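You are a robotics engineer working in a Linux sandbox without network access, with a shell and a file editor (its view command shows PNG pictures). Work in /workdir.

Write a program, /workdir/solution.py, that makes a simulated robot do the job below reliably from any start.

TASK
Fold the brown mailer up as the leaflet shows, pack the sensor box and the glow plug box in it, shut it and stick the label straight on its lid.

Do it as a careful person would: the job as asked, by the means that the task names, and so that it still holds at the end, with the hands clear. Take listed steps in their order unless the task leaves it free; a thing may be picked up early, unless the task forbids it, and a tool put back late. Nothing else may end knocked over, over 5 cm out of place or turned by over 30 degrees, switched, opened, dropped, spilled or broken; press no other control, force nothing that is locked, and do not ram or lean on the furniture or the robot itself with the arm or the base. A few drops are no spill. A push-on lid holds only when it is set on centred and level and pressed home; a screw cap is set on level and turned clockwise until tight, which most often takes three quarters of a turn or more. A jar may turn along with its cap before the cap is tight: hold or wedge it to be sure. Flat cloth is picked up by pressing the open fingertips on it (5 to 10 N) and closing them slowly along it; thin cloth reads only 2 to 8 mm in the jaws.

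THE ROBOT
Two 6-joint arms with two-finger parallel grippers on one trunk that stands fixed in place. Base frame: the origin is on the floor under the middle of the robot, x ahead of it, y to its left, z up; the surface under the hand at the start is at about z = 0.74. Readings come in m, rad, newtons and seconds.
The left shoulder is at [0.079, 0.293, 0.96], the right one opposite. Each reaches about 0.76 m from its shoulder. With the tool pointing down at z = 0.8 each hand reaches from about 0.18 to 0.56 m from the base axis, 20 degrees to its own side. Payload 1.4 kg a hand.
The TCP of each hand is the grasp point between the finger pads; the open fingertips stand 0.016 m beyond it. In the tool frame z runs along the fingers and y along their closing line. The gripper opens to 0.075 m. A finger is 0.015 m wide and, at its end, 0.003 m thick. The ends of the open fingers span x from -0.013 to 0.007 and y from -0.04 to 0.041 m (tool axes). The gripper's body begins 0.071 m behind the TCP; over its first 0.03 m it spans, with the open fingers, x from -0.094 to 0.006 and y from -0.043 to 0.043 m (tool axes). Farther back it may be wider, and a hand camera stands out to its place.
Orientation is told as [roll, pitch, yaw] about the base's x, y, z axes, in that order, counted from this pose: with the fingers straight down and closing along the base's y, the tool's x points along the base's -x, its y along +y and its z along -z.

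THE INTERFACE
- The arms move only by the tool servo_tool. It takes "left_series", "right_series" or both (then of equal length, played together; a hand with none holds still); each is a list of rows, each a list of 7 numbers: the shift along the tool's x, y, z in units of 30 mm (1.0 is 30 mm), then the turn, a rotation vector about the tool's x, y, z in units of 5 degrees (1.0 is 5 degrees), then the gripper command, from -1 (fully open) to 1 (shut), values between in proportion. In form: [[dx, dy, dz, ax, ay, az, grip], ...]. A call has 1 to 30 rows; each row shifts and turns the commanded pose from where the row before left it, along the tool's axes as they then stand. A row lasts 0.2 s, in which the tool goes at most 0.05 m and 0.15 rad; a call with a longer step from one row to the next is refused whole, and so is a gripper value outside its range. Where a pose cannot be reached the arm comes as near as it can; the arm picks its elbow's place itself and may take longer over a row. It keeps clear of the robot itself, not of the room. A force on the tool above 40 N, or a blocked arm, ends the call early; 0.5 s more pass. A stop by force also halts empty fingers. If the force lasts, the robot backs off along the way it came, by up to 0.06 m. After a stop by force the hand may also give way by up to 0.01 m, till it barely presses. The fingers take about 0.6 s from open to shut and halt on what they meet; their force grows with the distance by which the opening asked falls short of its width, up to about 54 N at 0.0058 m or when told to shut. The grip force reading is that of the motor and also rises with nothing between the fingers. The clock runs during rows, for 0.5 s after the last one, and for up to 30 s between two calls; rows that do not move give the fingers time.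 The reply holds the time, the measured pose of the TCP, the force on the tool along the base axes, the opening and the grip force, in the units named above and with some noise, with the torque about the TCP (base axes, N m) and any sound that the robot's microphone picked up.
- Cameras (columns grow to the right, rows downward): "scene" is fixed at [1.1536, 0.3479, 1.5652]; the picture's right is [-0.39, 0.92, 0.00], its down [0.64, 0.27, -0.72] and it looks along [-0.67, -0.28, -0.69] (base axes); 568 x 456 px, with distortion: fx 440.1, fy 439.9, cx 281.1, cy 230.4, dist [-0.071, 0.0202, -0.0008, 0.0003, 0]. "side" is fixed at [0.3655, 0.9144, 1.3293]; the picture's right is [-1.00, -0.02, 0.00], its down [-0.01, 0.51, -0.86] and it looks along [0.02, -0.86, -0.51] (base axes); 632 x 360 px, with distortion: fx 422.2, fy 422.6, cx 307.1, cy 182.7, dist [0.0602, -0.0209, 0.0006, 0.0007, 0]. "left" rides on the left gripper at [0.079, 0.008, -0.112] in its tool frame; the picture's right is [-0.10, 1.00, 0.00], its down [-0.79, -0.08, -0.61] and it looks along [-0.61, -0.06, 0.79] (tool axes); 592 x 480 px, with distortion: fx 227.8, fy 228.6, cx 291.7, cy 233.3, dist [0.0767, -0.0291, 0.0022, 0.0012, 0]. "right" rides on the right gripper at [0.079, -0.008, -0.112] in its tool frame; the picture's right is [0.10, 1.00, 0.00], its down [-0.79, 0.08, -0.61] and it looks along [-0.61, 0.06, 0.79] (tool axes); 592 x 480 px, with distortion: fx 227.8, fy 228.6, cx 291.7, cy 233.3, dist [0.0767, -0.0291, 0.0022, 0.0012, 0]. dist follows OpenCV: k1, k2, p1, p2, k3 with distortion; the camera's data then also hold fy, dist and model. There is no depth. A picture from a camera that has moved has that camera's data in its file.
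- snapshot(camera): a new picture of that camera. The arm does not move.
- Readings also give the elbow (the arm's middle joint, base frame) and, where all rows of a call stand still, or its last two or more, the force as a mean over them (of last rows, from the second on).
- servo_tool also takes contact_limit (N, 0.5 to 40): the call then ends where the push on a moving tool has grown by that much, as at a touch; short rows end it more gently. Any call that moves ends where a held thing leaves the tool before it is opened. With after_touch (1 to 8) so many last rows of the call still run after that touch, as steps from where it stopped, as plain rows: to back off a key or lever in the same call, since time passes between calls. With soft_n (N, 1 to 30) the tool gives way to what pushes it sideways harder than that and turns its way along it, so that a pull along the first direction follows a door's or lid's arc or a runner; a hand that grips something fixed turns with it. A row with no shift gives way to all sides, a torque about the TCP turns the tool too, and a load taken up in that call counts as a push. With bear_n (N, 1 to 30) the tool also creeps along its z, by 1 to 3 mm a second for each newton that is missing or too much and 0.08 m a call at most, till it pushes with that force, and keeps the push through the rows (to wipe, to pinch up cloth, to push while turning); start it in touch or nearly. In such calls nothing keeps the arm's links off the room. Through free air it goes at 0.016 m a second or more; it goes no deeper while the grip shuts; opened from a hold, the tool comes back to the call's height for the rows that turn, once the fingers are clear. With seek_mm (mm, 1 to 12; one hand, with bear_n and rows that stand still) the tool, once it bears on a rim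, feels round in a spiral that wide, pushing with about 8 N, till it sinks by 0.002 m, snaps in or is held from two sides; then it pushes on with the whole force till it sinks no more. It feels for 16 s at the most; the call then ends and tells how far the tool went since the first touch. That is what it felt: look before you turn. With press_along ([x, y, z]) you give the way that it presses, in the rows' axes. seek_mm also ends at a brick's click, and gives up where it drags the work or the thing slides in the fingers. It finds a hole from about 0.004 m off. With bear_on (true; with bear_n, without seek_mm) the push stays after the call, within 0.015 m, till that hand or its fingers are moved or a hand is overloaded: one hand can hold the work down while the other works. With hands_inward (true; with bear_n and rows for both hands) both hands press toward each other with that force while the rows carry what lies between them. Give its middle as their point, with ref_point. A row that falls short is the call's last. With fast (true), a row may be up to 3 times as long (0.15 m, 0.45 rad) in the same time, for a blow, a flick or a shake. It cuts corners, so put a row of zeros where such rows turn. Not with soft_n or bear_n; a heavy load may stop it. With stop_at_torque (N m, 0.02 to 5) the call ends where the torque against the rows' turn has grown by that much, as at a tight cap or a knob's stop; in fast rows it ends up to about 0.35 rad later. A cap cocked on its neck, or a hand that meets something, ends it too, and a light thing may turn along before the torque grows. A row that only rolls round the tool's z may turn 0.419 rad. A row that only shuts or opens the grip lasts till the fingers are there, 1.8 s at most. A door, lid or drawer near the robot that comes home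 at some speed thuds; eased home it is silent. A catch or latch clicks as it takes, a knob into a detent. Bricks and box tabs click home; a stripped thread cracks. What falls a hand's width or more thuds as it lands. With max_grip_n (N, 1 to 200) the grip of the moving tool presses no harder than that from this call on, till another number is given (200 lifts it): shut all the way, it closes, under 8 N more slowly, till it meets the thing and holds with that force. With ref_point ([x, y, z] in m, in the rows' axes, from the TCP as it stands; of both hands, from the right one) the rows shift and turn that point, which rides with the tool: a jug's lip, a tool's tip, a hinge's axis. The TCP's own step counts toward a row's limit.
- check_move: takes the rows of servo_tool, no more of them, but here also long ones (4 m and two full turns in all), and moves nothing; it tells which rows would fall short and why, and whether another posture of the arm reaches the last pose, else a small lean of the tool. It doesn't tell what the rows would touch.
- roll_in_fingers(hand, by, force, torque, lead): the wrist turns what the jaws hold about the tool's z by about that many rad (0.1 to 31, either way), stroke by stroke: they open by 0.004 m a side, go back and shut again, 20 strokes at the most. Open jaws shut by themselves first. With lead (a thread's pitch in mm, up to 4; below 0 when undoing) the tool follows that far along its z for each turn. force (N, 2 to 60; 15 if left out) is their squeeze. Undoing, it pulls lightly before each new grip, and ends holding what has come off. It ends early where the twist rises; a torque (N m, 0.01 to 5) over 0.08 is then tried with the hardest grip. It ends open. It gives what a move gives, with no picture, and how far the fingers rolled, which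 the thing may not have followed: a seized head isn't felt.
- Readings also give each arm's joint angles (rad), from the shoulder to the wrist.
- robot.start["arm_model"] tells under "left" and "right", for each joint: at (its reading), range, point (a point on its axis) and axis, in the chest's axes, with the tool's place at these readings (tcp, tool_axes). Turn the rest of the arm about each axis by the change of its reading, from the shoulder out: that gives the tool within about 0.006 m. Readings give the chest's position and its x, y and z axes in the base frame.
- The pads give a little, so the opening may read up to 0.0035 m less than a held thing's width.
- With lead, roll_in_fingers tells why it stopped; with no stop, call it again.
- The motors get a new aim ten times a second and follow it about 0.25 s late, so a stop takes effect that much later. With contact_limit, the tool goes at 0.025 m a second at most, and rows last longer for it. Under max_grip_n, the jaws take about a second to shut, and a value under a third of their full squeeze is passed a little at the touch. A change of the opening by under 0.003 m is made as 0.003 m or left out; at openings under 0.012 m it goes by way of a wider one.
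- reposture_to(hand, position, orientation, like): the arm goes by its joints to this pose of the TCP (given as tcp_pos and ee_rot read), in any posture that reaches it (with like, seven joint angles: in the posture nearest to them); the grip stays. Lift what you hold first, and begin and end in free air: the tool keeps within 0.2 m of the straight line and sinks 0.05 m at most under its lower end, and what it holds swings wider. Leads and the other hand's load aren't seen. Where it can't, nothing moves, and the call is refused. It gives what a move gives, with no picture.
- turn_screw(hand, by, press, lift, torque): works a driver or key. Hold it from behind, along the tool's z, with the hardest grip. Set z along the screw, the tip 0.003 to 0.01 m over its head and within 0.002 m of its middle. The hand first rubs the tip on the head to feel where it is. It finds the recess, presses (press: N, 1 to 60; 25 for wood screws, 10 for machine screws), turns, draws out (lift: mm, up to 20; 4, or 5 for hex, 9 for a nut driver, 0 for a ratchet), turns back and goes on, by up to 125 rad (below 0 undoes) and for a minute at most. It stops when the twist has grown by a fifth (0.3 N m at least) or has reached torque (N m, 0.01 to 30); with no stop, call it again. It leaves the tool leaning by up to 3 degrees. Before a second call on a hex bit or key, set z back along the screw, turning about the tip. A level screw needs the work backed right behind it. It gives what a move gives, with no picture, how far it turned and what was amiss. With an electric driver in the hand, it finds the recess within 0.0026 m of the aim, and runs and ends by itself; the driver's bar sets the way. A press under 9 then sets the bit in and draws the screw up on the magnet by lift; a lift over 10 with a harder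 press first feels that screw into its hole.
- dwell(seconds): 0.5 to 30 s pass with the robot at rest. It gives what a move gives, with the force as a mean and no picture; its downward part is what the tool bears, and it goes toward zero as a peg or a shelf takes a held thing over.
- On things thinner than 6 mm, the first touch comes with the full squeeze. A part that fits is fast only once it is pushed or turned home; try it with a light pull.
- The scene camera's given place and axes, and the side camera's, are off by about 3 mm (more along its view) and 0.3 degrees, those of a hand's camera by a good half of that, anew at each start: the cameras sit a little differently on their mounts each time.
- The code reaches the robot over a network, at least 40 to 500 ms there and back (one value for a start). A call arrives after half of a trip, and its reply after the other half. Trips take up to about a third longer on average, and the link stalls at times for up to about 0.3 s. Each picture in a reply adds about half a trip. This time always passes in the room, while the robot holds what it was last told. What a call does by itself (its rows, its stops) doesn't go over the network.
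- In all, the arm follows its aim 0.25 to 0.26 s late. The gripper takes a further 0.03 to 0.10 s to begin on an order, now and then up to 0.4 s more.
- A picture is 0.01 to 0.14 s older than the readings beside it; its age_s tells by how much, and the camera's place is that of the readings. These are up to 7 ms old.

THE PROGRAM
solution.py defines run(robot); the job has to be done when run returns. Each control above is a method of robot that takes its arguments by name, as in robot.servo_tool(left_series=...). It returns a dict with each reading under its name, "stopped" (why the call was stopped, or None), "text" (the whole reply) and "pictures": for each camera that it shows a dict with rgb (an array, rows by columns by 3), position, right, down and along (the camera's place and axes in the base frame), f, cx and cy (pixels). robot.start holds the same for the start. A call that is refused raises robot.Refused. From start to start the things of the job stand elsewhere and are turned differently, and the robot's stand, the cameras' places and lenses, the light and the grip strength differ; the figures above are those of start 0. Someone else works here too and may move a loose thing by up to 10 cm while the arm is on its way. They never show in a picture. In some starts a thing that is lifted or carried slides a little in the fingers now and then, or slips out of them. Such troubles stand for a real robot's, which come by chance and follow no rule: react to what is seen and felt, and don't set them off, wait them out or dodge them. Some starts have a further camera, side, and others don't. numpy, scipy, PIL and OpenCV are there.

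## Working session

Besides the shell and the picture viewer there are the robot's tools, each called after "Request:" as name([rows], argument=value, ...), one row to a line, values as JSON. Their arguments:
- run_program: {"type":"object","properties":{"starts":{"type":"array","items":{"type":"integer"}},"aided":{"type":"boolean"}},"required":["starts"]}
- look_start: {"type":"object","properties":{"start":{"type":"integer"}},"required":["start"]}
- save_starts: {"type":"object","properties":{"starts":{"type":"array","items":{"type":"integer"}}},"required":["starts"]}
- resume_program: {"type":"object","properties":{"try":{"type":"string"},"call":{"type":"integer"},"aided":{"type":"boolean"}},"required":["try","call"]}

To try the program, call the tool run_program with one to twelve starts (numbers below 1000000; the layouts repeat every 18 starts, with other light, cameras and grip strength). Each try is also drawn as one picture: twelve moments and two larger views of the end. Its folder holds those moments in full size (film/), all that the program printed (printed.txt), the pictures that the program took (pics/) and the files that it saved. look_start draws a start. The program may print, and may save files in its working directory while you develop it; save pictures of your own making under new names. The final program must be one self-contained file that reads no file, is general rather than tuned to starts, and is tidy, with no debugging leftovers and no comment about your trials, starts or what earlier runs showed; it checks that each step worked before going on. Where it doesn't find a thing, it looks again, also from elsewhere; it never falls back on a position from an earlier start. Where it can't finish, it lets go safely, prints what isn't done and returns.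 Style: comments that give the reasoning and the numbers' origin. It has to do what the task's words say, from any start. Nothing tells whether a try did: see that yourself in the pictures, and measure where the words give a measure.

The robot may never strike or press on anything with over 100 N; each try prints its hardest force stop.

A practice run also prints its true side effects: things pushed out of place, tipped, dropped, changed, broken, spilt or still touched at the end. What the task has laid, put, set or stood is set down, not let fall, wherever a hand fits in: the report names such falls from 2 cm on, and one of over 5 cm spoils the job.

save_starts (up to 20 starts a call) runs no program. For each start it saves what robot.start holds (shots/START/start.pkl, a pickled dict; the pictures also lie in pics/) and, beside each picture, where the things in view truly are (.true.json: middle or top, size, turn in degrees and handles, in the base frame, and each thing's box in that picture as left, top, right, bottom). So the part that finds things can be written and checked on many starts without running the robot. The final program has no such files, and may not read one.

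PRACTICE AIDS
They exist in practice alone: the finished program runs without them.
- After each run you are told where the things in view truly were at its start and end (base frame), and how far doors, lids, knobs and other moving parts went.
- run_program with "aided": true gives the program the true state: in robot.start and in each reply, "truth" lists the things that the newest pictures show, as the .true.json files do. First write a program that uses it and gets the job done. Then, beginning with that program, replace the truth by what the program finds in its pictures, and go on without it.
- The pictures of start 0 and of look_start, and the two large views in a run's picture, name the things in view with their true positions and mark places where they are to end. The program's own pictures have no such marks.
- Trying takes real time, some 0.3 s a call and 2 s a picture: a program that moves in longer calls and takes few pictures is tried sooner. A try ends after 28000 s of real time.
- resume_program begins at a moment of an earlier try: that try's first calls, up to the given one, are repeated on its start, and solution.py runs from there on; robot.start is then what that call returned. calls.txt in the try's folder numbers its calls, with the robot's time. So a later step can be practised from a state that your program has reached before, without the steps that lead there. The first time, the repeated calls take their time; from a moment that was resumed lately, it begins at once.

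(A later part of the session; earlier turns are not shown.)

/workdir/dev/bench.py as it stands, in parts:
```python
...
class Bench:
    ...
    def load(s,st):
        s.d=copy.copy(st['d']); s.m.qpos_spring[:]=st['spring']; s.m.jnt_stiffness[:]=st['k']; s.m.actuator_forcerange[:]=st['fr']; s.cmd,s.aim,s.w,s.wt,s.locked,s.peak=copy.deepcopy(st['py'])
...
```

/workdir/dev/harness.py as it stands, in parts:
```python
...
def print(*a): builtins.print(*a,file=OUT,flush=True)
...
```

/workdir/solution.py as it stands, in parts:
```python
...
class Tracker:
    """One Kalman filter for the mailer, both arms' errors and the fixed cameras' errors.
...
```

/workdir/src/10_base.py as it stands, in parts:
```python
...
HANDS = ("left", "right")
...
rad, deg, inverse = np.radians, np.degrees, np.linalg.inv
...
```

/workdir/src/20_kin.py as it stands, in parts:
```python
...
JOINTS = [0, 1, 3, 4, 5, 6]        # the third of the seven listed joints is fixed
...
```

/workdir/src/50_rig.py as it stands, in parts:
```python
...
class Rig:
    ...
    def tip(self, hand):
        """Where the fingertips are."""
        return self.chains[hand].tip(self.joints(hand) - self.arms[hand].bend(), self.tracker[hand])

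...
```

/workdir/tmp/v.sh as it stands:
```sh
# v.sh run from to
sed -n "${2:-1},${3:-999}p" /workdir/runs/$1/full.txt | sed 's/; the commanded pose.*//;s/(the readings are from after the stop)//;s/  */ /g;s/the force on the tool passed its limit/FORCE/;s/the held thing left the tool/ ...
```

Request:
run_program(starts=[0,7], aided=true)

```text
start 0: the program ran to its end; ended at 1405 s after 965 calls; force stops 0; side effects: none; picture: runs/054_start0/film.png
truly, at the start (base frame, m): brown mailer middle [0.543, -0.049, 0.741], turned 40.0 degrees; sensor box middle [0.585, 0.277, 0.75], turned 66.0 degrees; brown mailer inside top [0.541, -0.046, 0.743], turned 40.0 degrees; glow plug box middle [0.366, 0.363, 0.749], turned -57.0 degrees; label middle [0.501, -0.43, 0.815], turned -101.0 degrees; brown mailer left inner wall middle [0.39, -0.177, 0.741], turned to 0.0 degrees (shut 90.0, open 0.0); brown mailer tuck flap middle [0.38, 0.147, 0.741], turned to -0.0 degrees (shut 90.0, open 0.0); brown mailer left wall top middle [0.417, -0.154, 0.741], turned to 0.0 degrees (shut 90.0, open 0.0); brown mailer left outer wall middle [0.446, -0.13, 0.741], turned to -0.0 degrees (shut 90.0, open 0.0); brown mailer lid middle [0.432, 0.084, 0.741], turned to -0.0 degrees (shut 90.0, open 0.0); brown mailer left front ear middle [0.511, -0.188, 0.741], turned to -0.0 degrees (shut 90.0, open 0.0); brown mailer left back ear middle [0.401, -0.056, 0.741], turned to 0.0 degrees (shut 90.0, open 0.0); brown mailer right lid wing middle [0.515, 0.152, 0.741], turned to 0.0 degrees (shut 90.0, open 0.0); brown mailer left lid wing middle [0.35, 0.016, 0.741], turned to 0.0 degrees (shut 90.0, open 0.0); brown mailer back wall middle [0.487,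 0.018, 0.741], turned to -0.0 degrees (shut 90.0, open 0.0); brown mailer front wall middle [0.599, -0.116, 0.741], turned to 0.0 degrees (shut 90.0, open 0.0)
truly, at the end (base frame, m): brown mailer middle [0.371, 0.079, 0.741], turned -100.0 degrees; sensor box middle [0.395, 0.085, 0.753], turned -99.0 degrees; brown mailer inside top [0.375, 0.078, 0.743], turned -100.0 degrees; glow plug box middle [0.337, 0.097, 0.752], turned -100.0 degrees; label middle [0.501, -0.43, 0.815], turned -101.0 degrees; brown mailer left lid wing middle [0.412, 0.153, 0.86], turned to 94.4 degrees (shut 90.0, open 0.0); brown mailer left wall top middle [0.386, 0.168, 0.809], turned to 80.2 degrees (shut 90.0, open 0.0); brown mailer left outer wall middle [0.387, 0.171, 0.775], turned to 89.7 degrees (shut 90.0, open 0.0); brown mailer left inner wall middle [0.386, 0.164, 0.777], turned to 99.1 degrees (shut 90.0, open 0.0); brown mailer left front ear middle [0.356, 0.173, 0.774], turned to 89.5 degrees (shut 90.0, open 0.0); brown mailer tuck flap middle [0.395, 0.075, 0.925], turned to 66.5 degrees (shut 90.0, open 0.0); brown mailer front wall middle [0.318, 0.088, 0.775], turned to 89.7 degrees (shut 90.0, open 0.0); brown mailer right lid wing middle [0.385, -0.005, 0.86], turned to 94.8 degrees (shut 90.0, open 0.0); brown mailer lid middle [0.423, 0.07, 0.861], turned to 0.3 degrees (shut 90.0, open 0.0); brown mailer right wall top middle [0.356, -0.01, 0.809], turned to 86.3 degrees (shut 90.0, open 0.0); brown mailer right front ear middle [0.326, -0.005, 0.774], turned to 89.5 degrees (shut 90.0, open 0.0)
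truly, parts that move: brown mailer left inner wall turns from 90 (shut) to 0 (open) degrees: 0 at the start, 0 to 102.2 on the way, 99.1 at the end; brown mailer tuck flap turns from 90 (shut) to 0 (open) degrees: -0 at the start, -0 to 124.7 on the way, 66.5 at the end; brown mailer left wall top turns from 90 (shut) to 0 (open) degrees: 0 at the start, -0.3 to 86.5 on the way, 80.2 at the end; brown mailer left outer wall turns from 90 (shut) to 0 (open) degrees: -0 at the start, -0.1 to 90.4 on the way, 89.7 at the end; brown mailer lid turns from 90 (shut) to 0 (open) degrees: -0 at the start, -14.7 to 18.1 on the way, 0.3 at the end; brown mailer left front ear turns from 90 (shut) to 0 (open) degrees: -0 at the start, -27.9 to 143.6 on the way, 89.5 at the end; brown mailer left back ear turns from 90 (shut) to 0 (open) degrees: 0 at the start, -16.5 to 142.8 on the way, 89.5 at the end; brown mailer right lid wing turns from 90 (shut) to 0 (open) degrees: 0 at the start, -6.2 to 161.7 on the way, 94.8 at the end
Traceback (most recent call last):
  File "solution.py", line 1949, in run
    try: experiment(g)
         ~~~~~~~~~~^^^
  File "solution.py", line 2009, in experiment
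    g.work(stages)
    ~~~~~~^^^^^^^^
  File "solution.py", line 1863, in work
    raise Failed(f"{step.what} did not succeed")
<run_path>.Failed: shutting the lid did not succeed

start 7: the program ran to its end; ended at 535 s after 452 calls; force stops 2, the hardest at 40 N; side effects: none; picture: runs/054_start7/film.png
truly, at the start (base frame, m): brown mailer middle [0.376, 0.196, 0.741], turned -132.0 degrees; sensor box middle [0.447, 0.45, 0.75], turned -117.0 degrees; brown mailer inside top [0.379, 0.193, 0.743], turned -132.0 degrees; glow plug box middle [0.27, 0.425, 0.749], turned -67.0 degrees; label middle [0.455, -0.189, 0.815], turned -115.0 degrees; brown mailer right inner wall middle [0.243, 0.046, 0.741], turned to 0.0 degrees (shut 90.0, open 0.0); brown mailer right wall top middle [0.267, 0.073, 0.741], turned to 0.0 degrees (shut 90.0, open 0.0); brown mailer right outer wall middle [0.292, 0.101, 0.741], turned to -0.0 degrees (shut 90.0, open 0.0); brown mailer right back ear middle [0.365, 0.053, 0.741], turned to 0.0 degrees (shut 90.0, open 0.0); brown mailer left front ear middle [0.388, 0.338, 0.741], turned to -0.0 degrees (shut 90.0, open 0.0); brown mailer front wall middle [0.311, 0.254, 0.741], turned to 0.0 degrees (shut 90.0, open 0.0); brown mailer right front ear middle [0.236, 0.168, 0.741], turned to -0.0 degrees (shut 90.0, open 0.0); brown mailer right lid wing middle [0.434, 0.0, 0.741], turned to 0.0 degrees (shut 90.0, open 0.0); brown mailer left outer wall middle [0.461, 0.29, 0.741], turned to -0.0 degrees (shut 90.0, open 0.0); brown mailer back wall middle [0.442, 0.137, 0.741], turned to -0.0 degrees (shut 90.0, open 0.0); brown mailer left wall top middle [0.485, 0.318, 0.741], turned to 0.0 degrees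 (shut 90.0, open 0.0)
truly, at the end (base frame, m): brown mailer middle [0.446, 0.078, 0.741], turned -21.0 degrees; sensor box middle [0.396, 0.495, 0.75], turned -90.0 degrees; brown mailer inside top [0.448, 0.082, 0.743], turned -21.0 degrees; glow plug box middle [0.322, 0.511, 0.749], turned -90.0 degrees; label middle [0.455, -0.189, 0.815], turned -115.0 degrees; brown mailer front wall middle [0.416, -0.003, 0.749], turned to 13.6 degrees (shut 90.0, open 0.0); brown mailer lid middle [0.48, 0.168, 0.818], turned to 86.9 degrees (shut 90.0, open 0.0); brown mailer right front ear middle [0.523, -0.042, 0.749], turned to 0.1 degrees (shut 90.0, open 0.0); brown mailer tuck flap middle [0.474, 0.151, 0.897], turned to -20.0 degrees (shut 90.0, open 0.0); brown mailer left lid wing middle [0.381, 0.207, 0.818], turned to -1.2 degrees (shut 90.0, open 0.0); brown mailer right outer wall middle [0.565, 0.033, 0.742], turned to 0.2 degrees (shut 90.0, open 0.0); brown mailer left front ear middle [0.31, 0.039, 0.75], turned to 1.3 degrees (shut 90.0, open 0.0); brown mailer back wall middle [0.476, 0.157, 0.755], turned to 23.9 degrees (shut 90.0, open 0.0); brown mailer left back ear middle [0.369, 0.196, 0.755], turned to 0.1 degrees (shut 90.0, open 0.0); brown mailer right wall top middle [0.6, 0.02, 0.742], turned to 0.8 degrees (shut 90.0, open 0.0); brown mailer right lid wing middle [0.58, 0.131, 0.818], turned to -1.2 degrees (shut 90.0, open 0.0)
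truly, parts that move: brown mailer right inner wall turns from 90 (shut) to 0 (open) degrees: 0 at the start, 0 to 0 on the way, 0 at the end; brown mailer right wall top turns from 90 (shut) to 0 (open) degrees: 0 at the start, 0 to 0.8 on the way, 0.8 at the end; brown mailer right outer wall turns from 90 (shut) to 0 (open) degrees: -0 at the start, -0 to 0.2 on the way, 0.2 at the end; brown mailer right back ear turns from 90 (shut) to 0 (open) degrees: 0 at the start, 0 to 0.1 on the way, 0 at the end; brown mailer left front ear turns from 90 (shut) to 0 (open) degrees: -0 at the start, -0 to 1.3 on the way, 1.3 at the end; brown mailer front wall turns from 90 (shut) to 0 (open) degrees: 0 at the start, 0 to 13.7 on the way, 13.6 at the end; brown mailer right front ear turns from 90 (shut) to 0 (open) degrees: -0 at the start, -0 to 0.2 on the way, 0.1 at the end; brown mailer right lid wing turns from 90 (shut) to 0 (open) degrees: 0 at the start, -1.2 to 0.1 on the way, -1.2 at the end
Traceback (most recent call last):
  File "solution.py", line 1949, in run
    try: experiment(g)
         ~~~~~~~~~~^^^
  File "solution.py", line 2009, in experiment
    g.work(stages)
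    ~~~~~~^^^^^^^^
  File "solution.py", line 1863, in work
    raise Failed(f"{step.what} did not succeed")
<run_path>.Failed: raising the back wall did not succeed
```

```bash
cd /workdir; sh tmp/v.sh 054_start0 1 999 150 | grep -v "closed\|pinched" | head -150
```

```text
[29 t=50] cal [72.7 94.9 71.4 80.1 66.4 49.7 81.4 96.1 75.1 71.3 87.5 77.8] (541,-49,40) true (543,-49,40) 
[33 t=50] look 0.96 
 == moving the glow plug box out of the way
[44 t=66] taken -1 0 w29.2/0.0
[57 t=79] look 0.99 
 == moving the sensor box out of the way
[71 t=99] taken -1 10 w41.2/0.0
[84 t=108] look 0.99 
 == lifting the front flap's edge
 to [400. 20.] -25 room 1.30
[98 t=134] look 0.83 (424,-1,-13) 
 to [400. 20.] -25 room 1.30
[111 t=154] look 0.85 (404,19,-27) 
[121 t=174] stroked l off[0.4 -3.2 1.9] F[-0. 2.7 -19. ] w60.8/4.0 | (406,22,-27) front=4
[127 t=178] look 0.81 
 == lifting the front flap's edge
[134 t=190] stroked l off[-1.5 -2.6 2.6] F[-0. 2.7 -19. ] w63.2/4.0 | (408,26,-27) front=43
[140 t=193] look 0.76 front=17 
 == lifting the tuck flap's edge
[149 t=208] stroked l off[2.3 8.9 1.1] F[ 0. -2.7 -19. ] w58.0/4.0 | tuck=43
[155 t=212] look 0.84 (406,27,-27) tuck=17 
 == raising the back wall
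[204 t=295] peak l off[-1.4 -0.2 9.2] F[2.9 -4.3 -8.5] r off[2.7 2.7 5.5] F[ 0. 0. -16.] w0.0/4.8 | (407,26,-26) back=142 lid=-12 LBE=-16 RW=-6
[210 t=301] look 0.69 back=84 lid=-0 tuck=19 LBE=-6 
 == raising the front wall
[239 t=370] peak r off[0.1 2.8 9.2] F[-0.3 7.4 -6.7] w10.0/0.0 | front=147 back=82 LFE=-28 RFE=-28 RBE=-6 RW=-1
[245 t=376] look 0.77 front=88 LFE=-13 RFE=-13 
 == lifting the right inner flap's edge
 to [500. 0.] -70 room 1.30
[266 t=402] look 0.89 (500,-3,-70) back=81 
[276 t=423] stroked r off[6.4 1.5 2.5] F[-2.7 -0. -19. ] w29.6/62.0 | (501,-1,-71) RI=42
[282 t=427] look 0.86 RI=17 
 == lifting the left inner flap's edge
[292 t=444] stroked l off[-8.9 -3.1 2.4] F[ 2.7 -0. -19. ] w61.6/74.8 | (500,1,-71) LI=43
[298 t=448] look 0.82 LI=18 
 == folding the left front ear
[327 t=485] ear l off[1. 1.3 1.8] F[1.4 -0.7 -0.4] w0.0/2.4 | (498,0,-71) front=90 LFE=144
[333 t=496] look 0.73 LFE=85 
 == folding the left back ear
[353 t=520] ear l off[2.1 0.1 0.8] F[1.3 0.4 -0.1] w0.0/2.4 | back=76 LFE=100 LBE=143
[359 t=532] look 0.72 LFE=85 LBE=85 
 == rolling the left wall
[372 t=549] righted l off[-0.7 -0.3 2.8] F[-0.3 -0.5 1.4] w2.0/2.4 | front=92 back=93 lid=-6 LBE=90 TILT 3 z 0.744
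[401 t=585] rolled l off[2.7 1.3 -0. ] F[0.2 -0.2 -2.5] w24.8/2.4 | front=90 back=83 lid=-1 LFE=90 LBE=90 LO=90 LT=86 LI=69
[406 t=591] rocked 18.0 l off[1.3 -0.1 3.4] F[ 0. 0. -16.] w9.2/2.4 | LT=78 LI=102
 [407] !! heard: click, click
[408 t=593] rocked 17.7 l off[-0.9 2.7 1.6] F[ 0. 0. -16.] w9.2/2.4 | back=86 LT=80 LI=100
[416 t=599] look 0.67 back=88 LI=98 
 == folding the right front ear
[446 t=635] ear r off[-0.8 0.3 0.4] F[-1.5 -0.2 -0.4] w8.8/0.0 | (499,-3,-71) LI=100 RFE=148
[452 t=647] look 0.66 RFE=88 
 == folding the right back ear
 to [487.5 0. ] -110 room 1.30
[477 t=678] look 0.91 (484,0,-110) front=90 tuck=14 
[505 t=715] ear r off[-2. -0.5 1.5] F[-1.5 0.6 -0.3] w8.8/0.0 | RFE=102 RBE=144
[511 t=727] look 0.73 RFE=88 RBE=85 
 == rolling the right wall
[538 t=760] rolled r off[-4.2 3.9 4.3] F[-0.9 0.1 -3.7] w8.8/23.2 | RFE=90 RBE=90 RO=90 RT=99 RI=53
[543 t=766] rocked 53.7 r off[-5.1 1.7 9.1] F[ 0. 0. -16.] w8.8/16.0 | RT=90 RI=75
[545 t=768] rocked 53.7 r off[-4.5 8.9 9.5] F[ 0. 0. -16.] w8.8/15.2 | RO=90 RT=82 RI=84
 [546] !! heard: click, click
[547 t=771] rocked 10.5 r off[-2. 1.8 7.6] F[ 0. 0. -16.] w8.8/9.6 | RT=83 RI=97
[555 t=776] look 0.66 back=89 RO=90 RT=86 RI=93 
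 == packing the glow plug box
 to [400. 40.] -50 room 1.30
[577 t=805] look 0.86 (398,41,-49) 
[589 t=829] taken -1 0 w29.2/32.0
[605 t=850] look 0.85 glow(-10,2,0) tilt 0
 == making room for the second box
[616 t=860] look 0.84 (402,45,-48) lid=-2 glow(-12,-37,-1) tilt 0
 == packing the sensor box
[627 t=881] taken -1 0 w41.2/32.0
[643 t=901] look 0.87 sens(-9,23,0) tilt 0
 == bending the tuck
 to [400. 120.] -85 room 0.98
[663 t=922] look 0.85 (397,121,-85) front=91 
[684 t=952] bent w2.4/2.0 | (395,124,-83) front=90 back=84 lid=-15 tuck=101
[692 t=958] look 0.66 back=88 lid=-6 tuck=50 
 == folding the right wing
 [712] !! the left forearm leant on something, up to 7 N: 
[713 t=985] wing w2.4/21.2 | RW=32
[719 t=996] look 0.63 RW=24 
 == folding the right wing
 [736] !! the left forearm leant on something, up to 11 N: 
[737 t=1019] wing w2.4/21.2 | (394,124,-84) tuck=50 RW=162
[743 t=1030] look 0.62 RW=96 
 == folding the left wing
[775 t=1072] wing w21.6/2.4 | front=89 back=89 lid=-3 tuck=46 LW=161 TILT 1 z 0.742
[781 t=1083] look 0.62 back=90 LW=96 TILT 1 z 0.742 
 == shutting the lid
 to [375. 80.] -100 room 1.30
[804 t=1111] look 0.65 (372,79,-100) front=90 lid=-2 
[832 t=1144] tuck l off[0.7 0.4 0.5] F[ 0. 0. -20.] r off[0.9 0.3 -0.5] F[-0.9 1.8 -3.3] w1.6/74.4 | lid=3 tuck=93
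[836 t=1149] pinch l off[0.7 0.4 0.5] F[ 0. 0. -20.] r off[ 0.9 -2.1 -10.7] F[-0.9 1.8 -3.3] w1.6/25.6 | lid=-0 LW=94 RW=95
[839 t=1153] shut l off[0.7 0.2 1.2] F[ 0. 0. -20.] r off[ 6. -13.4 -23.7] F[0. 0. -8.] w1.6/43.2 | 
[846 t=1186] look 0.67 tuck=61 
 == shutting the lid
[873 t=1217] tuck l off[0.8 -1.1 0.5] F[ 0. 0. -20.] r off[-0.5 0.6 0.8] F[-0.4 0.8 -1.6] w1.6/74.0 | lid=2 tuck=92
[877 t=1222] pinch l off[0.8 -1.1 0.5] F[ 0. 0. -20.] r off[1.6 -0.7 -3.8] F[-0.4 0.8 -1.6] w1.6/26.0 | lid=0
[880 t=1227] shut l off[0.8 -1.1 0.5] F[ 0. 0. -20.] r off[ 6.1 -14.1 -22.5] F[0. 0. -8.] w1.6/44.0 | 
[887 t=1260] look 0.65 tuck=64 
 == shutting the lid
[912 t=1289] tuck l off[0.2 -0.3 0.2] F[ 0. 0. -20.] r off[-0.7 -0.9 0.1] F[-0.5 0.7 -1.7] w1.6/74.4 | lid=1 tuck=94
[916 t=1293] pinch l off[0.3 -0.5 0.2] F[ 0. 0. -20.] r off[0.6 -1.5 -5. ] F[-0.5 0.7 -1.7] w1.6/25.6 | lid=0
[919 t=1298] shut l off[0.3 -0.5 0.2] F[ 0. 0. -20.] r off[ 5.8 -12.6 -24.2] F[0. 0. -8.] w1.6/44.8 | 
[926 t=1331] look 0.66 tuck=65 
 == shutting the lid
[951 t=1360] tuck l off[-0. 1.7 0.6] F[ 0. -0. -20.] r off[-0.9 -0.1 1.3] F[0.1 0.8 -1.6] w1.6/73.6 | lid=2 tuck=93
[955 t=1364] pinch l off[-0. 1.7 0.6] F[ 0. -0. -20.] r off[5.4 -0. -5.1] F[0.1 0.8 -1.6] w1.6/25.6 | lid=0
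[958 t=1370] shut l off[-0. 1.7 0.6] F[ 0. -0. -20.] r off[ 4.7 -13.3 -22.1] F[0. 0. -8.] w1.6/44.8 | 
[965 t=1403] look 0.67 tuck=66 
Traceback (most recent call last):
 File "solution.py", line 1949, in run
 try: experiment(g)
 ~~~~~~~~~~^^^
 File "solution.py", line 2009, in experiment
 g.work(stages)
 ~~~~~~^^^^^^^^
 File "solution.py", line 1863, in work
 raise Failed(f"{step.what} did not succeed")
<run_path>.Failed: shutting the lid did not succeed

== ckpt end call 965 t=1403
```

```bash
cd /workdir && sh tmp/v.sh 054_start7 1 999 150 | grep -v "closed\|pinched" | head -80
```

```text
[29 t=44] cal [85.1 93.4 74.4 73.8 79.5 71.4 77.2 95.5 85.7 77. 73.4 76.6] (377,195,-131) true (376,196,-132) 
[33 t=44] look 0.92 
 == moving the glow plug box out of the way
[42 t=57] taken 1 0 w29.2/0.0
[55 t=64] look 0.95 
 == moving the sensor box out of the way
[65 t=75] taken 1 0 w41.2/0.0
[78 t=83] look 0.94 
 == lifting the front flap's edge
 to [387.5 100. ] -30 room 1.30
[90 t=103] look 0.84 (386,156,-91) 
 to [387.5 100. ] -30 room 1.30
[102 t=123] look 0.86 (393,154,-63) 
 to [387.5 100. ] -30 room 1.30
[116 t=142] look 0.83 (387,103,-41) 
 [125] !! stopped in row 7 (left hand): FORCE at 40 N 
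[126 t=158] stroked w62.6/4.0 | (389,104,-41) 
[132 t=162] look 0.80 
 == lifting the front flap's edge
[141 t=173] stroked l off[0.6 -3.7 1.5] F[ 0. 2.7 -19. ] w61.1/4.0 | (392,107,-41) 
[147 t=176] look 0.80 
 == lifting the front flap's edge
[156 t=188] stroked l off[-0.4 -4.6 1.2] F[ 0. 2.7 -19. ] w61.5/4.0 | 
[162 t=191] look 0.81 (393,109,-41) 
 == lifting the front flap's edge
 [168] !! stopped in row 14 (left hand): LEFT
[169 t=200] stroked w62.4/4.0 | front=14
[175 t=204] look 0.71 (395,110,-42) 
 == lifting the tuck flap's edge
[185 t=217] stroked l off[1.1 4.2 0.4] F[ 0. -2.7 -19. ] w55.9/4.0 | (393,107,-41) tuck=10
[191 t=220] look 0.78 (391,105,-41) 
 == raising the back wall
 to [475. 80.] -20 room 1.02
[203 t=237] look 0.82 (467,86,-25) 
 to [475. 80.] -20 room 1.02
[216 t=250] look 0.83 
 to [475. 80.] -20 room 1.02
[229 t=262] look 0.83 (468,84,-24) 
 to [475. 80.] -20 room 1.02
[242 t=273] look 0.83 
[289 t=346] peak l off[-1.8 -0.4 -0.4] F[0.3 -0.3 -0.6] r off[8. 0.8 5.1] F[ 0. 0. -16.] w0.0/4.8 | (483,75,-34) 
[295 t=351] look 0.69 lid=29 
 == raising the back wall
 to [475. 80.] -20 room 1.02
[309 t=372] look 0.75 (478,77,-30) 
 to [475. 80.] -20 room 1.02
[321 t=387] look 0.76 (477,77,-29) 
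 to [475. 80.] -20 room 1.02
[333 t=398] look 0.77 (476,77,-28) 
 to [475. 80.] -20 room 1.02
[345 t=410] look 0.78 (475,78,-27) 
 to [475. 80.] -20 room 1.02
[357 t=421] look 0.79 (475,78,-26) 
 to [475. 80.] -20 room 1.02
 [362] !! stopped in row 5 (right hand): FORCE at 40 N 
[371 t=434] look 0.78 (475,81,-26) 
 to [475. 80.] -20 room 1.02
[385 t=447] look 0.80 (474,76,-24) 
[435 t=523] peak l off[0.5 -2.3 15.2] F[3.3 -3.6 -8.7] r off[3. 0.6 4.9] F[ 0. 0. -16.] w0.0/4.2 | (475,74,-24) back=51 lid=142 tuck=-36 LW=-13
[441 t=528] look 0.68 (446,78,-21) back=24 lid=87 tuck=-20 LFE=1 LW=-1 RW=-1 
 == raising the back wall
 to [475. 80.] -20 room 1.02
raising the back wall: the hands cannot move the mailer where it is needed
[448 t=533] look 0.76 RT=1 
 == raising the back wall
 to [475. 80.] -20 room 1.02
raising the back wall: the hands cannot move the mailer where it is needed
[452 t=533] look 0.75 
Traceback (most recent call last):
 File "solution.py", line 1949, in run
 try: experiment(g)
 ~~~~~~~~~~^^^
 File "solution.py", line 2009, in experiment
 g.work(stages)
 ~~~~~~^^^^^^^^
 File "solution.py", line 1863, in work
 raise Failed(f"{step.what} did not succeed")
<run_path>.Failed: raising the back wall did not succeed

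== ckpt end call 452 t=533
```

```bash
cd /workdir && cat dev/show.py dev/gaze.py dev/lib.py tmp/p2.py; python3 dev/gaze.py 054_start0 4 380 800 846 m 0.16 scene,side
```

```text
import sys; sys.path.insert(0,'/workdir/dev')
from lib import *
# show.py run cols size [first last] [cams]   -> crops about the mailer for fixed cameras
D=load(sys.argv[1]); cols=int(sys.argv[2]); size=int(sys.argv[3]); lo=int(sys.argv[4]) if len(sys.argv)>4 else 0; hi=int(sys.argv[5]) if len(sys.argv)>5 else 1e9
cams=sys.argv[6].split(',') if len(sys.argv)>6 else None; span=float(sys.argv[7]) if len(sys.argv)>7 else 0.2
ims=[]
for e in D['snaps']:
    if not lo<=e['n']<=hi or (cams and cams!=['all'] and e['kw']['camera'] not in cams): continue
    v,tr=getview(D,e); im=v.rgb[:,:,::-1]
    if v.camera not in HANDS:
        c=np.r_[tr.x[:2],0.79]; uv=v.project(c); r=span*v.focal[0]/np.linalg.norm(c-v.eye); s=size/(2*r)
        im=cv2.warpAffine(im,np.array([[s,0,size/2-s*uv[0]],[0,s,size*0.4-s*uv[1]]]),(size,int(size*0.8)),flags=cv2.INTER_CUBIC)
    else: im=cv2.resize(im[::-1,::-1],(size,int(size*0.8)),interpolation=cv2.INTER_AREA)
    im=im.copy(); cv2.putText(im,f"{e['n']} {v.camera} {e['tag']}",(3,14),0,0.5,(0,0,255),2); ims.append(im)
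print(len(ims)); grid(ims,cols)
import sys; sys.path.insert(0,'/workdir/dev')
from lib import *
# gaze.py run cols size first last thing halfspan(m) [cams]: upright crops about a thing
D=load(sys.argv[1]); ims=[]; T={}; W=int(sys.argv[3])
for e in D['snaps']:
    for t in e['truth'] or []: T[t['name']]=t
    if not int(sys.argv[4])<=e['n']<=int(sys.argv[5]) or len(sys.argv)>8 and e['kw']['camera'] not in sys.argv[8]: continue
    v,tr=getview(D,e); c=np.array(T[sys.argv[6]]['centre']) if sys.argv[6]!='m' else np.r_[tr.x[:2],0.81]; f=unit(c-v.eye); r=unit(np.cross(f,Z)); d=np.cross(f,r)
    g=np.stack(np.meshgrid(np.linspace(-1,1,W),np.linspace(-.75,.75,W*3//4)),-1)*float(sys.argv[7])/np.linalg.norm(c-v.eye)
    uv=v.project(v.eye+f+g[...,:1]*r+g[...,1:]*d).astype('f4'); im=cv2.remap(v.rgb[:,:,::-1].copy(),uv[...,0],uv[...,1],cv2.INTER_CUBIC)
    cv2.putText(im,f"{e['n']} {v.camera} {e['tag']}",(3,14),0,0.5,(0,0,255),2); ims.append(im)
grid(ims,int(sys.argv[2]))
import glob, pickle, sys, json, os
sys.path.insert(0,'/workdir/tmp')
for _f in sorted(glob.glob('/workdir/src/*.py')): exec(compile(open(_f).read(),_f,'exec'))
np.set_printoptions(precision=2,suppress=True,linewidth=200)
def draw(view,state,sc=1):
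    im=cv2.resize(view.rgb[:,:,::-1],None,fx=sc,fy=sc,interpolation=cv2.INTER_CUBIC); poses=panel_poses(state)
    frames = np.array([poses[name] for name in NAMES])[RIM_OWNER]
    P = np.einsum("nij,nj->ni", frames[:, :3, :3], RIM_PLACE) + frames[:, :3, 3]
    hid=hidden_by_panels(poses,view.eye,P,RIM_OWNER)
    for uv in view.project(P[~hid]): cv2.circle(im,tuple((((uv+0.5)*sc-0.5)*8).astype(int)),4,(255,0,0),-1,cv2.LINE_AA,3)
    return im
def grid(ims,cols,out='/workdir/tmp/a.png'):
    H=max(i.shape[0] for i in ims);W=max(i.shape[1] for i in ims)
    ims=[cv2.copyMakeBorder(np.ascontiguousarray(i),0,H-i.shape[0],0,W-i.shape[1],0) for i in ims]
    while len(ims)%cols: ims.append(np.zeros_like(ims[0]))
    cv2.imwrite(out,np.vstack([np.hstack(ims[i:i+cols]) for i in range(0,len(ims),cols)]))
def load(run):
    D=pickle.load(open(f'/workdir/runs/{run}/log.pkl','rb'))
    D['chains']={h:Chain(D['model'][h],np.array(D['chest'])) for h in HANDS}
    D['snaps']=[e for e in D['log'] if 'pic' in e]
    return D
def getview(D,e):
    p=dict(e['pic']); p['rgb']=cv2.imdecode(np.frombuffer(p['rgb'],np.uint8),1)
    v=View(e['kw']['camera'],p,e['q']); tr=Tracker(D['chains']); tr.x=e['x'].copy(); tr.cov=e['cov'].copy(); tr.place(v); v.widths=e['w']
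    return v,tr
import sys; sys.path.insert(0,'/workdir/dev')
from lib import *
D=load(sys.argv[1]); a,b=int(sys.argv[2]),int(sys.argv[3]); I=lambda v:str(np.round(v).astype(int)).replace('  ',' ').replace('[ ','[')
for e in D['log']:
    if a<=e['n']<=b and 'time_s' in e['r'] and e['name']!='snapshot':
        tr=Tracker(D['chains']); tr.x=e['x']; s=f"{e['n']} "
        for h in HANDS:
            if h+'_series' not in e['kw']: continue
            q=np.array(e['r'][h+'_joint angles'])[JOINTS]; p=D['chains'][h].tip(q,tr[h])[:3,3]*1000; g=D['chains'][h].tip(e['qd'][h],tr[h])[:3,3]*1000
            s+=f"{h[0]}{len(e['kw'][h+'_series'])} g{I(g)} off{I(p-g)} push{I(e['push'][h][:3])} F{I(e['r'][h+'_contact_force'])} "+(f"q{I(deg(q))} " if len(sys.argv)>4 else '')
        print(s)
```

View /workdir/tmp/a.png

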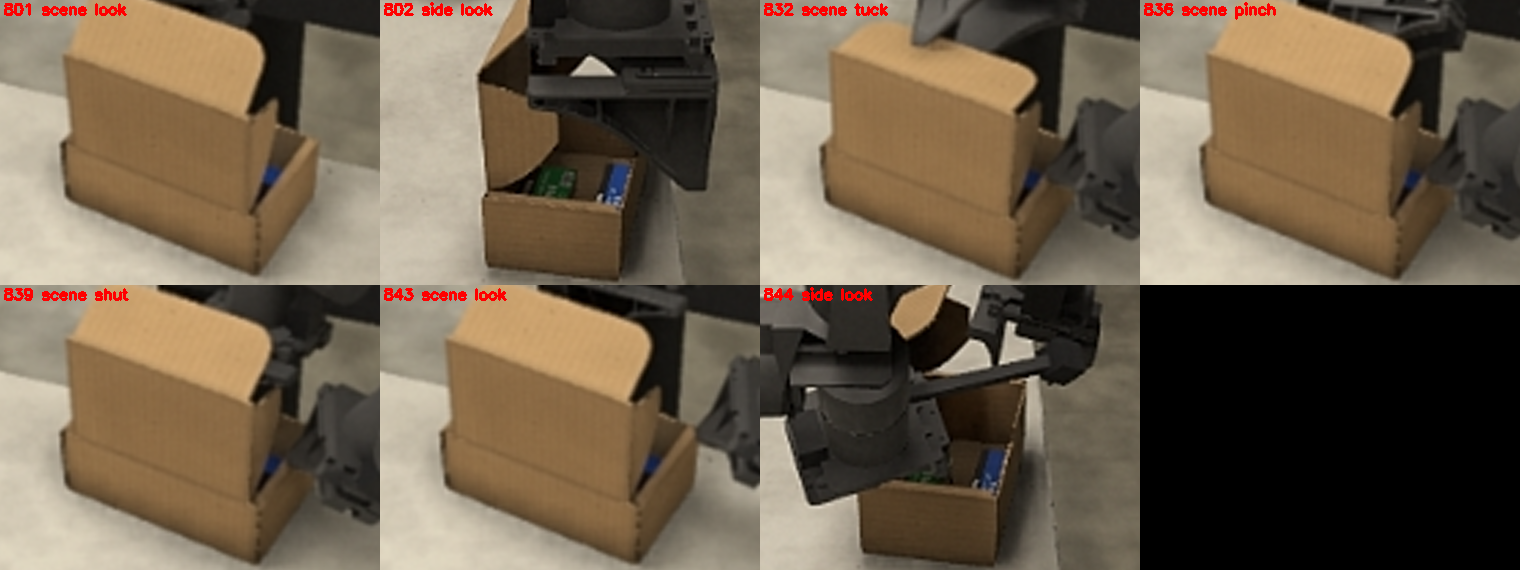

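```bash
cd /workdir && cat > tmp/p3.py <<'E'
import sys; sys.path.insert(0,'/workdir/dev')
from lib import *
# like p2, in the mailer's frame
D=load(sys.argv[1]); a,b=int(sys.argv[2]),int(sys.argv[3]); I=lambda v,k=0:'['+' '.join(f'{x:.{k}f}' for x in v)+']'
for e in D['log']:
    if a<=e['n']<=b and 'time_s' in e['r'] and e['name']!='snapshot':
        tr=Tracker(D['chains']); tr.x=e['x']; s=f"{e['n']} "; M=inverse(tr.frame)
        for h in HANDS:
            if h+'_series' not in e['kw']: continue
            q=np.array(e['r'][h+'_joint angles'])[JOINTS]; p=(M@D['chains'][h].tip(q,tr[h]))[:3,3]*1000; g=(M@D['chains'][h].tip(e['qd'][h],tr[h]))[:3,3]*1000
            s+=f"{h[0]}{len(e['kw'][h+'_series'])} g{I(g)} off{I(p-g)} push{I(M[:3,:3]@e['push'][h][:3],1)} w{e['r'][h+'_gripper_width']*1000:.1f} f{e['r'][h+'_finger_force']:.0f} "
        print(s)
E
python3 tmp/p3.py 054_start0 812 832; grep -n "def press_lid" -A16 old/src_ctx9/60_job.py; grep -n "crease\|stiff\|fric" dev/bench.py | cut -c1-220 | head -20
```

```text
813 r1 g[18 76 223] off[-3 -1 -3] push[0.0 0.0 0.0] w74.4 f0 
814 r1 g[18 76 223] off[-1 -0 -3] push[1.1 -0.3 1.0] w74.4 f0 
815 r1 g[18 76 223] off[-0 -2 -4] push[1.9 -0.6 1.9] w74.4 f0 
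816 r1 g[18 67 214] off[3 2 7] push[2.6 -0.8 2.8] w74.4 f0 
817 r1 g[18 57 212] off[0 1 4] push[1.0 -0.3 1.1] w74.4 f0 
818 r1 g[18 47 211] off[-0 2 3] push[0.4 -0.1 0.2] w74.4 f0 
819 r1 g[19 38 209] off[-0 4 1] push[0.2 -0.2 -0.1] w74.4 f0 
820 r1 g[19 28 208] off[-2 1 2] push[0.5 -0.9 0.1] w74.4 f0 
821 r1 g[19 18 202] off[1 -2 1] push[0.8 -1.1 0.1] w74.4 f0 
822 r1 g[19 8 196] off[2 0 -1] push[0.4 -0.6 -0.5] w74.4 f0 
823 r1 g[19 -1 190] off[-1 2 3] push[0.3 -0.6 -0.5] w74.4 f0 
824 r1 g[19 -8 183] off[-2 -7 -4] push[0.1 -0.7 -1.0] w74.4 f0 
825 r1 g[19 -15 176] off[-0 -1 0] push[0.4 0.2 -0.7] w74.4 f0 
826 r1 g[19 -22 168] off[0 1 2] push[0.4 0.5 -1.0] w74.4 f0 
827 r1 g[18 -23 161] off[1 1 2] push[0.2 0.6 -1.4] w74.4 f0 
828 r1 g[18 -25 153] off[2 2 2] push[-0.0 0.6 -1.9] w74.4 f1 
829 r2 g[18 -22 146] off[0 -1 1] push[-0.4 0.6 -2.5] w74.4 f1 
830 r1 g[18 -15 144] off[1 -2 -1] push[-0.6 1.0 -3.0] w74.4 f1 
831 r1 g[18 -13 140] off[1 0 -1] push[-0.9 1.8 -3.3] w74.4 f1 
611:    def press_lid(self, hand):
612-        lid = self.tracker.angle("lid")
613-        def on_lid(angle, off=2):
614-            return at(hand, on_panel("lid", (0, TUCK_Y - 18, -off), back=90, lid=angle), -30, 15, -45)
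615-        self.go(hand, on_lid(lid, 30))
616-        self.drive(hand, self.placed([on_lid(lid), on_lid(91)]), limit=10)
617-        self.trace("shut", 90, 3)
618-        self.robot.dwell(seconds=20)
619-        self.let_go(hand, 0.04 * Z)
620-        self.trace("free", 90, 10)
24:            s+=f'<joint name="{k}" pos="{S(pt)}" axis="{S(ax)}" range="-1.22 3.3" stiffness="{P["k"]*L*10}" damping="{0.03*L*2}" armature="0.00005" frictionloss="0.01" solreffriction="0.004 1" solimpfriction="0.99 0.9
31:        sz,kg,c=BENCH_BOXES[n]; B.append(f'<body name="{n}" pos="{x} {y} {TABLE+sz[2]/2000}" quat="{Q(turn(Z*a))}"><freejoint/><geom type="box" size="{S(np.array(sz)/2000)}" mass="{kg}" rgba="{c}" contype="1" conaffin
36:            s+=f'<body name="{h}{j}" gravcomp="1"><inertial pos="{S(cm[j])}" mass="{max(LINK_KG[j],0.2)}" diaginertia="0.001 0.001 0.001"/><joint name="{h}{j}" pos="{S(pts[j])}" axis="{S(axs[j])}" ref="{ch.at[j]}" ran
54:<default><geom solref="0.008 1" solimp="0.95 0.99 0.0005"/><default class="card"><geom rgba=".8 .6 .35 1" friction="{P["mc"]}" contype="1" conaffinity="7"/></default>
55:<default class="arm"><geom rgba=".35 .35 .38 1" friction="{P["mf"]}"/></default></default><asset>{"".join(A)}</asset>
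56:<worldbody><light pos="1 0.6 2" dir="-0.6 -0.5 -1" diffuse=".3 .3 .3" directional="true" castshadow="false"/><geom name="table" type="plane" pos="0 0 {TABLE}" size="1 1 .1" rgba=".8 .8 .78 1" friction="{P["mt"]}" prio
65:        s.cj=np.array([m.joint(n.replace(' ','_')).qposadr[0] for n in CREASES]); s.ci=np.array([m.joint(n.replace(' ','_')).id for n in CREASES]); s.k0=m.jnt_stiffness[s.ci].copy()
69:        m.qpos_spring[s.cj]=d.qpos[s.cj]; s.peak=0; m.dof_frictionloss[m.jnt_dofadr[s.ci]]=s.k0*rad(0.7)
80:                s.locked.add(side); s.m.qpos_spring[s.cj[k]]=np.pi/2; s.m.jnt_stiffness[s.ci[k]]=8; s.click=True
81:    def crease(s):
82:        free=s.m.jnt_stiffness[s.ci]<5; a=s.d.qpos[s.cj]; r=s.m.qpos_spring[s.cj]; y=rad(10); k=s.P['share']
93:        a=d.qpos[s.cj]; s.crease()
158:    def save(s): return dict(d=copy.copy(s.d),spring=s.m.qpos_spring.copy(),k=s.m.jnt_stiffness.copy(),fr=s.m.actuator_forcerange.copy(),py=copy.deepcopy((s.cmd,s.aim,s.w,s.wt,s.locked,s.peak)))
160:        s.d=copy.copy(st['d']); s.m.qpos_spring[:]=st['spring']; s.m.jnt_stiffness[:]=st['k']; s.m.actuator_forcerange[:]=st['fr']; s.cmd,s.aim,s.w,s.wt,s.locked,s.peak=copy.deepcopy(st['py'])
```

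```bash
cd /workdir && for r in runs/0[34]*; do f=$r/full.txt; [ -f $f ] || f=$r/printed.txt; if grep -q "lid=[3-9][0-9]" $f 2>/dev/null; then echo "-- $r"; grep "lid=" $f | sed 's/  */ /g;s/ L[FBOTI][A-Z]*=[-0-9]*//g;s/ R[FBOTI][A-Z]*=[-0-9]*//g' | cut -c1-170 | head -7; fi; done | tail -48; python3 dev/gaze.py 054_start0 4 380 778 812 m 0.13 left,right
```

```text
-- runs/045_start1
[652 t=821] tuck l off[0.3 1.5 0.8] F[ 0. 0. -20.] r off[-0.8 2.2 2.4] F[0.6 -0.6 1. ] w0.0/73.3 | (406,13,-94) front=89 back=91 lid=18 tuck=69 LW=100 RW=98
[659 t=826] tuck l off[0.3 1.5 0.8] F[ 0. 0. -20.] r off[1.6 0.3 -0. ] F[-0.4 0.9 -0.7] w0.0/73.6 | lid=10 tuck=93
[664 t=828] tuck l off[0.3 1.5 0.8] F[ 0. 0. -20.] r off[1.9 -0.4 -1.7] F[-1.6 2.7 -2. ] w0.0/73.6 | lid=4 tuck=110
[666 t=830] pinch l off[0.3 1.5 0.8] F[ 0. 0. -20.] r off[1. 3.3 12.2] F[-1.6 2.7 -2. ] w0.0/62.1 | lid=9 tuck=115
[668 t=830] pinch l off[0.3 1.5 0.8] F[ 0. 0. -20.] r off[3.9 2.9 17.7] F[-1.6 2.7 -2. ] w0.0/40.8 | lid=23
[670 t=832] pinch l off[0.1 1.6 0.6] F[ 0. 0. -20.] r off[7.1 -2.7 6.7] F[-1.6 2.7 -2. ] w0.0/26.0 | lid=42
[672 t=834] shut l off[0.1 1.9 1. ] F[ 0. 0. -20.] r off[ 6.2 -12.9 -14.5] F[0. 0. -2.] w0.0/40.3 | (410,13,-92) lid=18 tuck=66
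-- runs/046_start1
[652 t=821] tuck l off[0.7 2.8 1. ] F[ 0. 0. -20.] r off[0.2 2.5 2.4] F[0.6 -0.8 1.2] w0.0/73.3 | (407,13,-94) front=89 back=91 lid=18 tuck=66 LW=100 RW=98
[658 t=825] tuck l off[0.7 2.8 1. ] F[ 0. 0. -20.] r off[0.1 -3.2 -4.2] F[0.2 0.2 0.3] w0.0/73.6 | lid=36 tuck=84
[660 t=826] tuck l off[0.7 2.8 1. ] F[ 0. 0. -20.] r off[0.6 -2.1 0.1] F[0.4 0.4 1. ] w0.0/73.6 | lid=35 tuck=95
[663 t=828] tuck l off[0.7 2.8 1. ] F[ 0. 0. -20.] r off[0.7 -1.5 1.9] F[-0.1 2.5 -0.1] w0.0/73.3 | lid=33 tuck=114
[665 t=829] pinch l off[0.5 2.8 0.9] F[ 0. 0. -20.] r off[1.6 -3.5 1.5] F[-0.1 2.5 -0.1] w0.0/60.3 | lid=40 tuck=115
[667 t=830] pinch l off[0.5 2.8 0.9] F[ 0. 0. -20.] r off[2.7 -2.8 2.4] F[-0.1 2.5 -0.1] w0.0/40.3 | (408,13,-93) lid=55 tuck=110
[669 t=831] pinch l off[0.5 2.8 0.9] F[ 0. 0. -20.] r off[3.3 -2.8 0.9] F[-0.1 2.5 -0.1] w0.0/26.0 | lid=67 tuck=109
-- runs/047_start1
[474 t=615] look 0.88 (466,2,-77) front=89 back=89 lid=-15 tuck=20 RW=-1 err [ 0.9 -0.6] 0.4
[521 t=669] spread l off[1.2 4. 2.9] F[0.3 -1.1 -1. ] w54.3/36.7 | lid=-14
[566 t=726] look 0.69 back=90 lid=-12 tuck=48 TILT 1 z 0.742 err [-0.6 -1. ] -0.1
[649 t=822] tuck l off[-0.1 1.8 0.5] F[ 0. 0. -20.] r off[-1.2 0.7 1.5] F[0.7 -1.3 1.3] w0.0/74.4 | (402,14,-95) back=91 lid=20 tuck=64
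[655 t=826] tuck l off[-0.1 1.8 0.5] F[ 0. 0. -20.] r off[-0.8 -1.2 0.4] F[1.1 -0.3 1. ] w0.0/74.4 | lid=36 tuck=82
[665 t=835] shut l off[-0.4 2.2 1. ] F[ 0. 0. -20.] r off[5.6 -4. -7.2] F[0. 0. -2.] w0.0/40.0 | (404,14,-94) lid=74 tuck=102
[667 t=836] shut l off[-0.4 2.2 1. ] F[ 0. 0. -20.] r off[6.1 -5.6 -6.2] F[0. 0. -8.] w0.0/43.2 | lid=91 tuck=88
```

View /workdir/tmp/a.png

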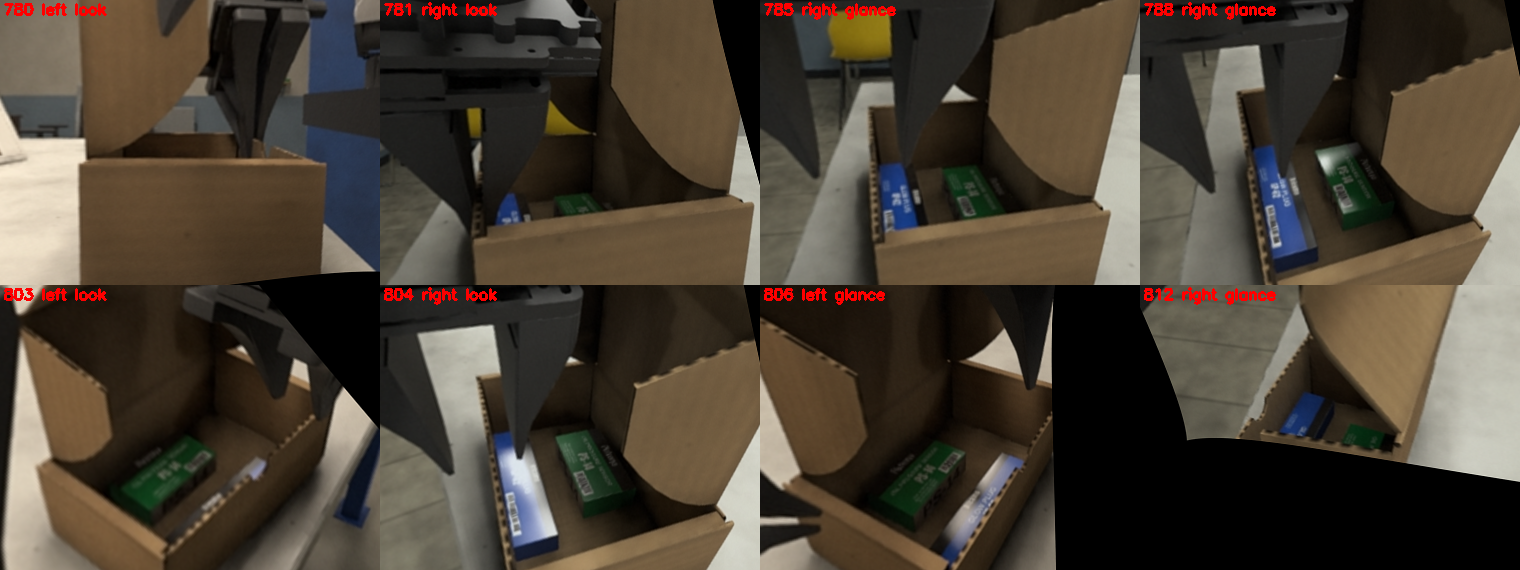

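```bash
cd /workdir && for r in 051_start0 051_start7 051_start13 052_start7 052_start13 054_start0 054_start7; do echo "-- $r"; grep -h "lifting\|stroked\|closed" runs/$r/full.txt | sed 's/  */ /g;s/ == lifting the //;s/ flap.s edge//;s/ F\[[^]]*\]//;s/\[[0-9]* t=[0-9]*\]//' | awk '/^[a-z]/{printf "\n%s",$0;next}{printf "%s",$0}' | cut -c1-170; echo; done; sed -n 1,57p dev/reach.py | grep -n "def start" -A16 | cut -c1-200; grep -n "^P\b\|P=dict\|P = " dev/bench.py | cut -c1-200
```

```text
-- 051_start0

front stroked w67.2/0.0 | front=44
tuck stroked w62.4/0.0 | (445,56,-20) tuck=45
right inner stroked w29.6/65.6 | (499,-5,-70) RI=44
left inner stroked w65.2/75.2 | (498,-2,-70) LT=1 LI=43

-- 051_start7

front stroked w62.8/0.0 | 
front stroked w60.9/0.0 | front=3
front stroked w61.1/0.0 | 
front stroked w61.7/0.0 | (397,114,-39) front=6
front stroked w62.2/0.0 | front=19
tuck stroked w65.3/0.0 | tuck=47

-- 051_start13

front stroked w60.1/0.0 | 
front stroked w62.9/0.0 | front=41
tuck stroked w62.9/0.0 | (401,10,-33) tuck=46
right inner stroked w0.0/65.1 | (399,8,-32) RT=1 RI=42
left inner stroked w60.1/75.0 | LI=43

-- 052_start7

front closed l off[-0.5 -1.6 1.3] w67.2/4.0 stroked w62.6/4.0 | (404,108,-36) 
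front closed l off[3.8 -1.8 0.8] w67.4/4.0 stroked w63.4/4.0 | front=42
tuck closed l off[0.5 2.4 -0.7] w62.6/4.0 stroked w56.7/4.0 | (401,107,-36) tuck=15

-- 052_start13

front closed l off[1. -0.9 2.6] w67.3/4.0 stroked w62.6/4.0 | front=7
front closed l off[1.1 -0.5 2.4] w68.5/4.0 stroked w62.6/4.0 | front=49
tuck closed l off[-1.8 0.2 1.2] w62.6/4.0 stroked w60.5/4.0 | tuck=44
right inner closed r off[-1.5 -1.8 -1.4] w29.5/65.1 stroked w29.5/62.0 | RI=42
left inner closed l off[-0.5 -3.2 0.4] w66.3/74.7 stroked w61.4/74.7 | (499,20,-71) LI=44

-- 054_start0

front closed l off[1.1 -1.4 0.7] w67.2/4.0 stroked l off[0.4 -3.2 1.9] w60.8/4.0 | (406,22,-27) front=4
front closed l off[-1.3 0.8 0.4] w67.6/4.0 stroked l off[-1.5 -2.6 2.6] w63.2/4.0 | (408,26,-27) front=43
tuck closed l off[1.8 0.7 -0.7] w62.0/4.0 stroked l off[2.3 8.9 1.1] w58.0/4.0 | tuck=43
right inner closed r off[0.8 1.2 0.6] w29.6/66.0 stroked r off[6.4 1.5 2.5] w29.6/62.0 | (501,-1,-71) RI=42
left inner closed l off[-1.1 -3.9 -1.1] w65.6/74.8 stroked l off[-8.9 -3.1 2.4] w61.6/74.8 | (500,1,-71) LI=43

-- 054_start7

front closed l off[0.8 -1.1 1.8] w67.0/4.0 stroked w62.6/4.0 | (389,104,-41) 
front closed l off[0.7 0.3 0.7] w67.2/4.0 stroked l off[0.6 -3.7 1.5] w61.1/4.0 | (392,107,-41) 
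front closed l off[-0.5 -2.3 0.8] w67.2/4.0 stroked l off[-0.4 -4.6 1.2] w61.5/4.0 | 
front closed l off[-0.6 -1.7 0.5] w65.9/4.0 stroked w62.4/4.0 | front=14
tuck closed l off[2.5 0.4 -0.1] w62.6/4.0 stroked l off[1.1 4.2 0.4] w55.9/4.0 | (393,107,-41) tuck=10
```

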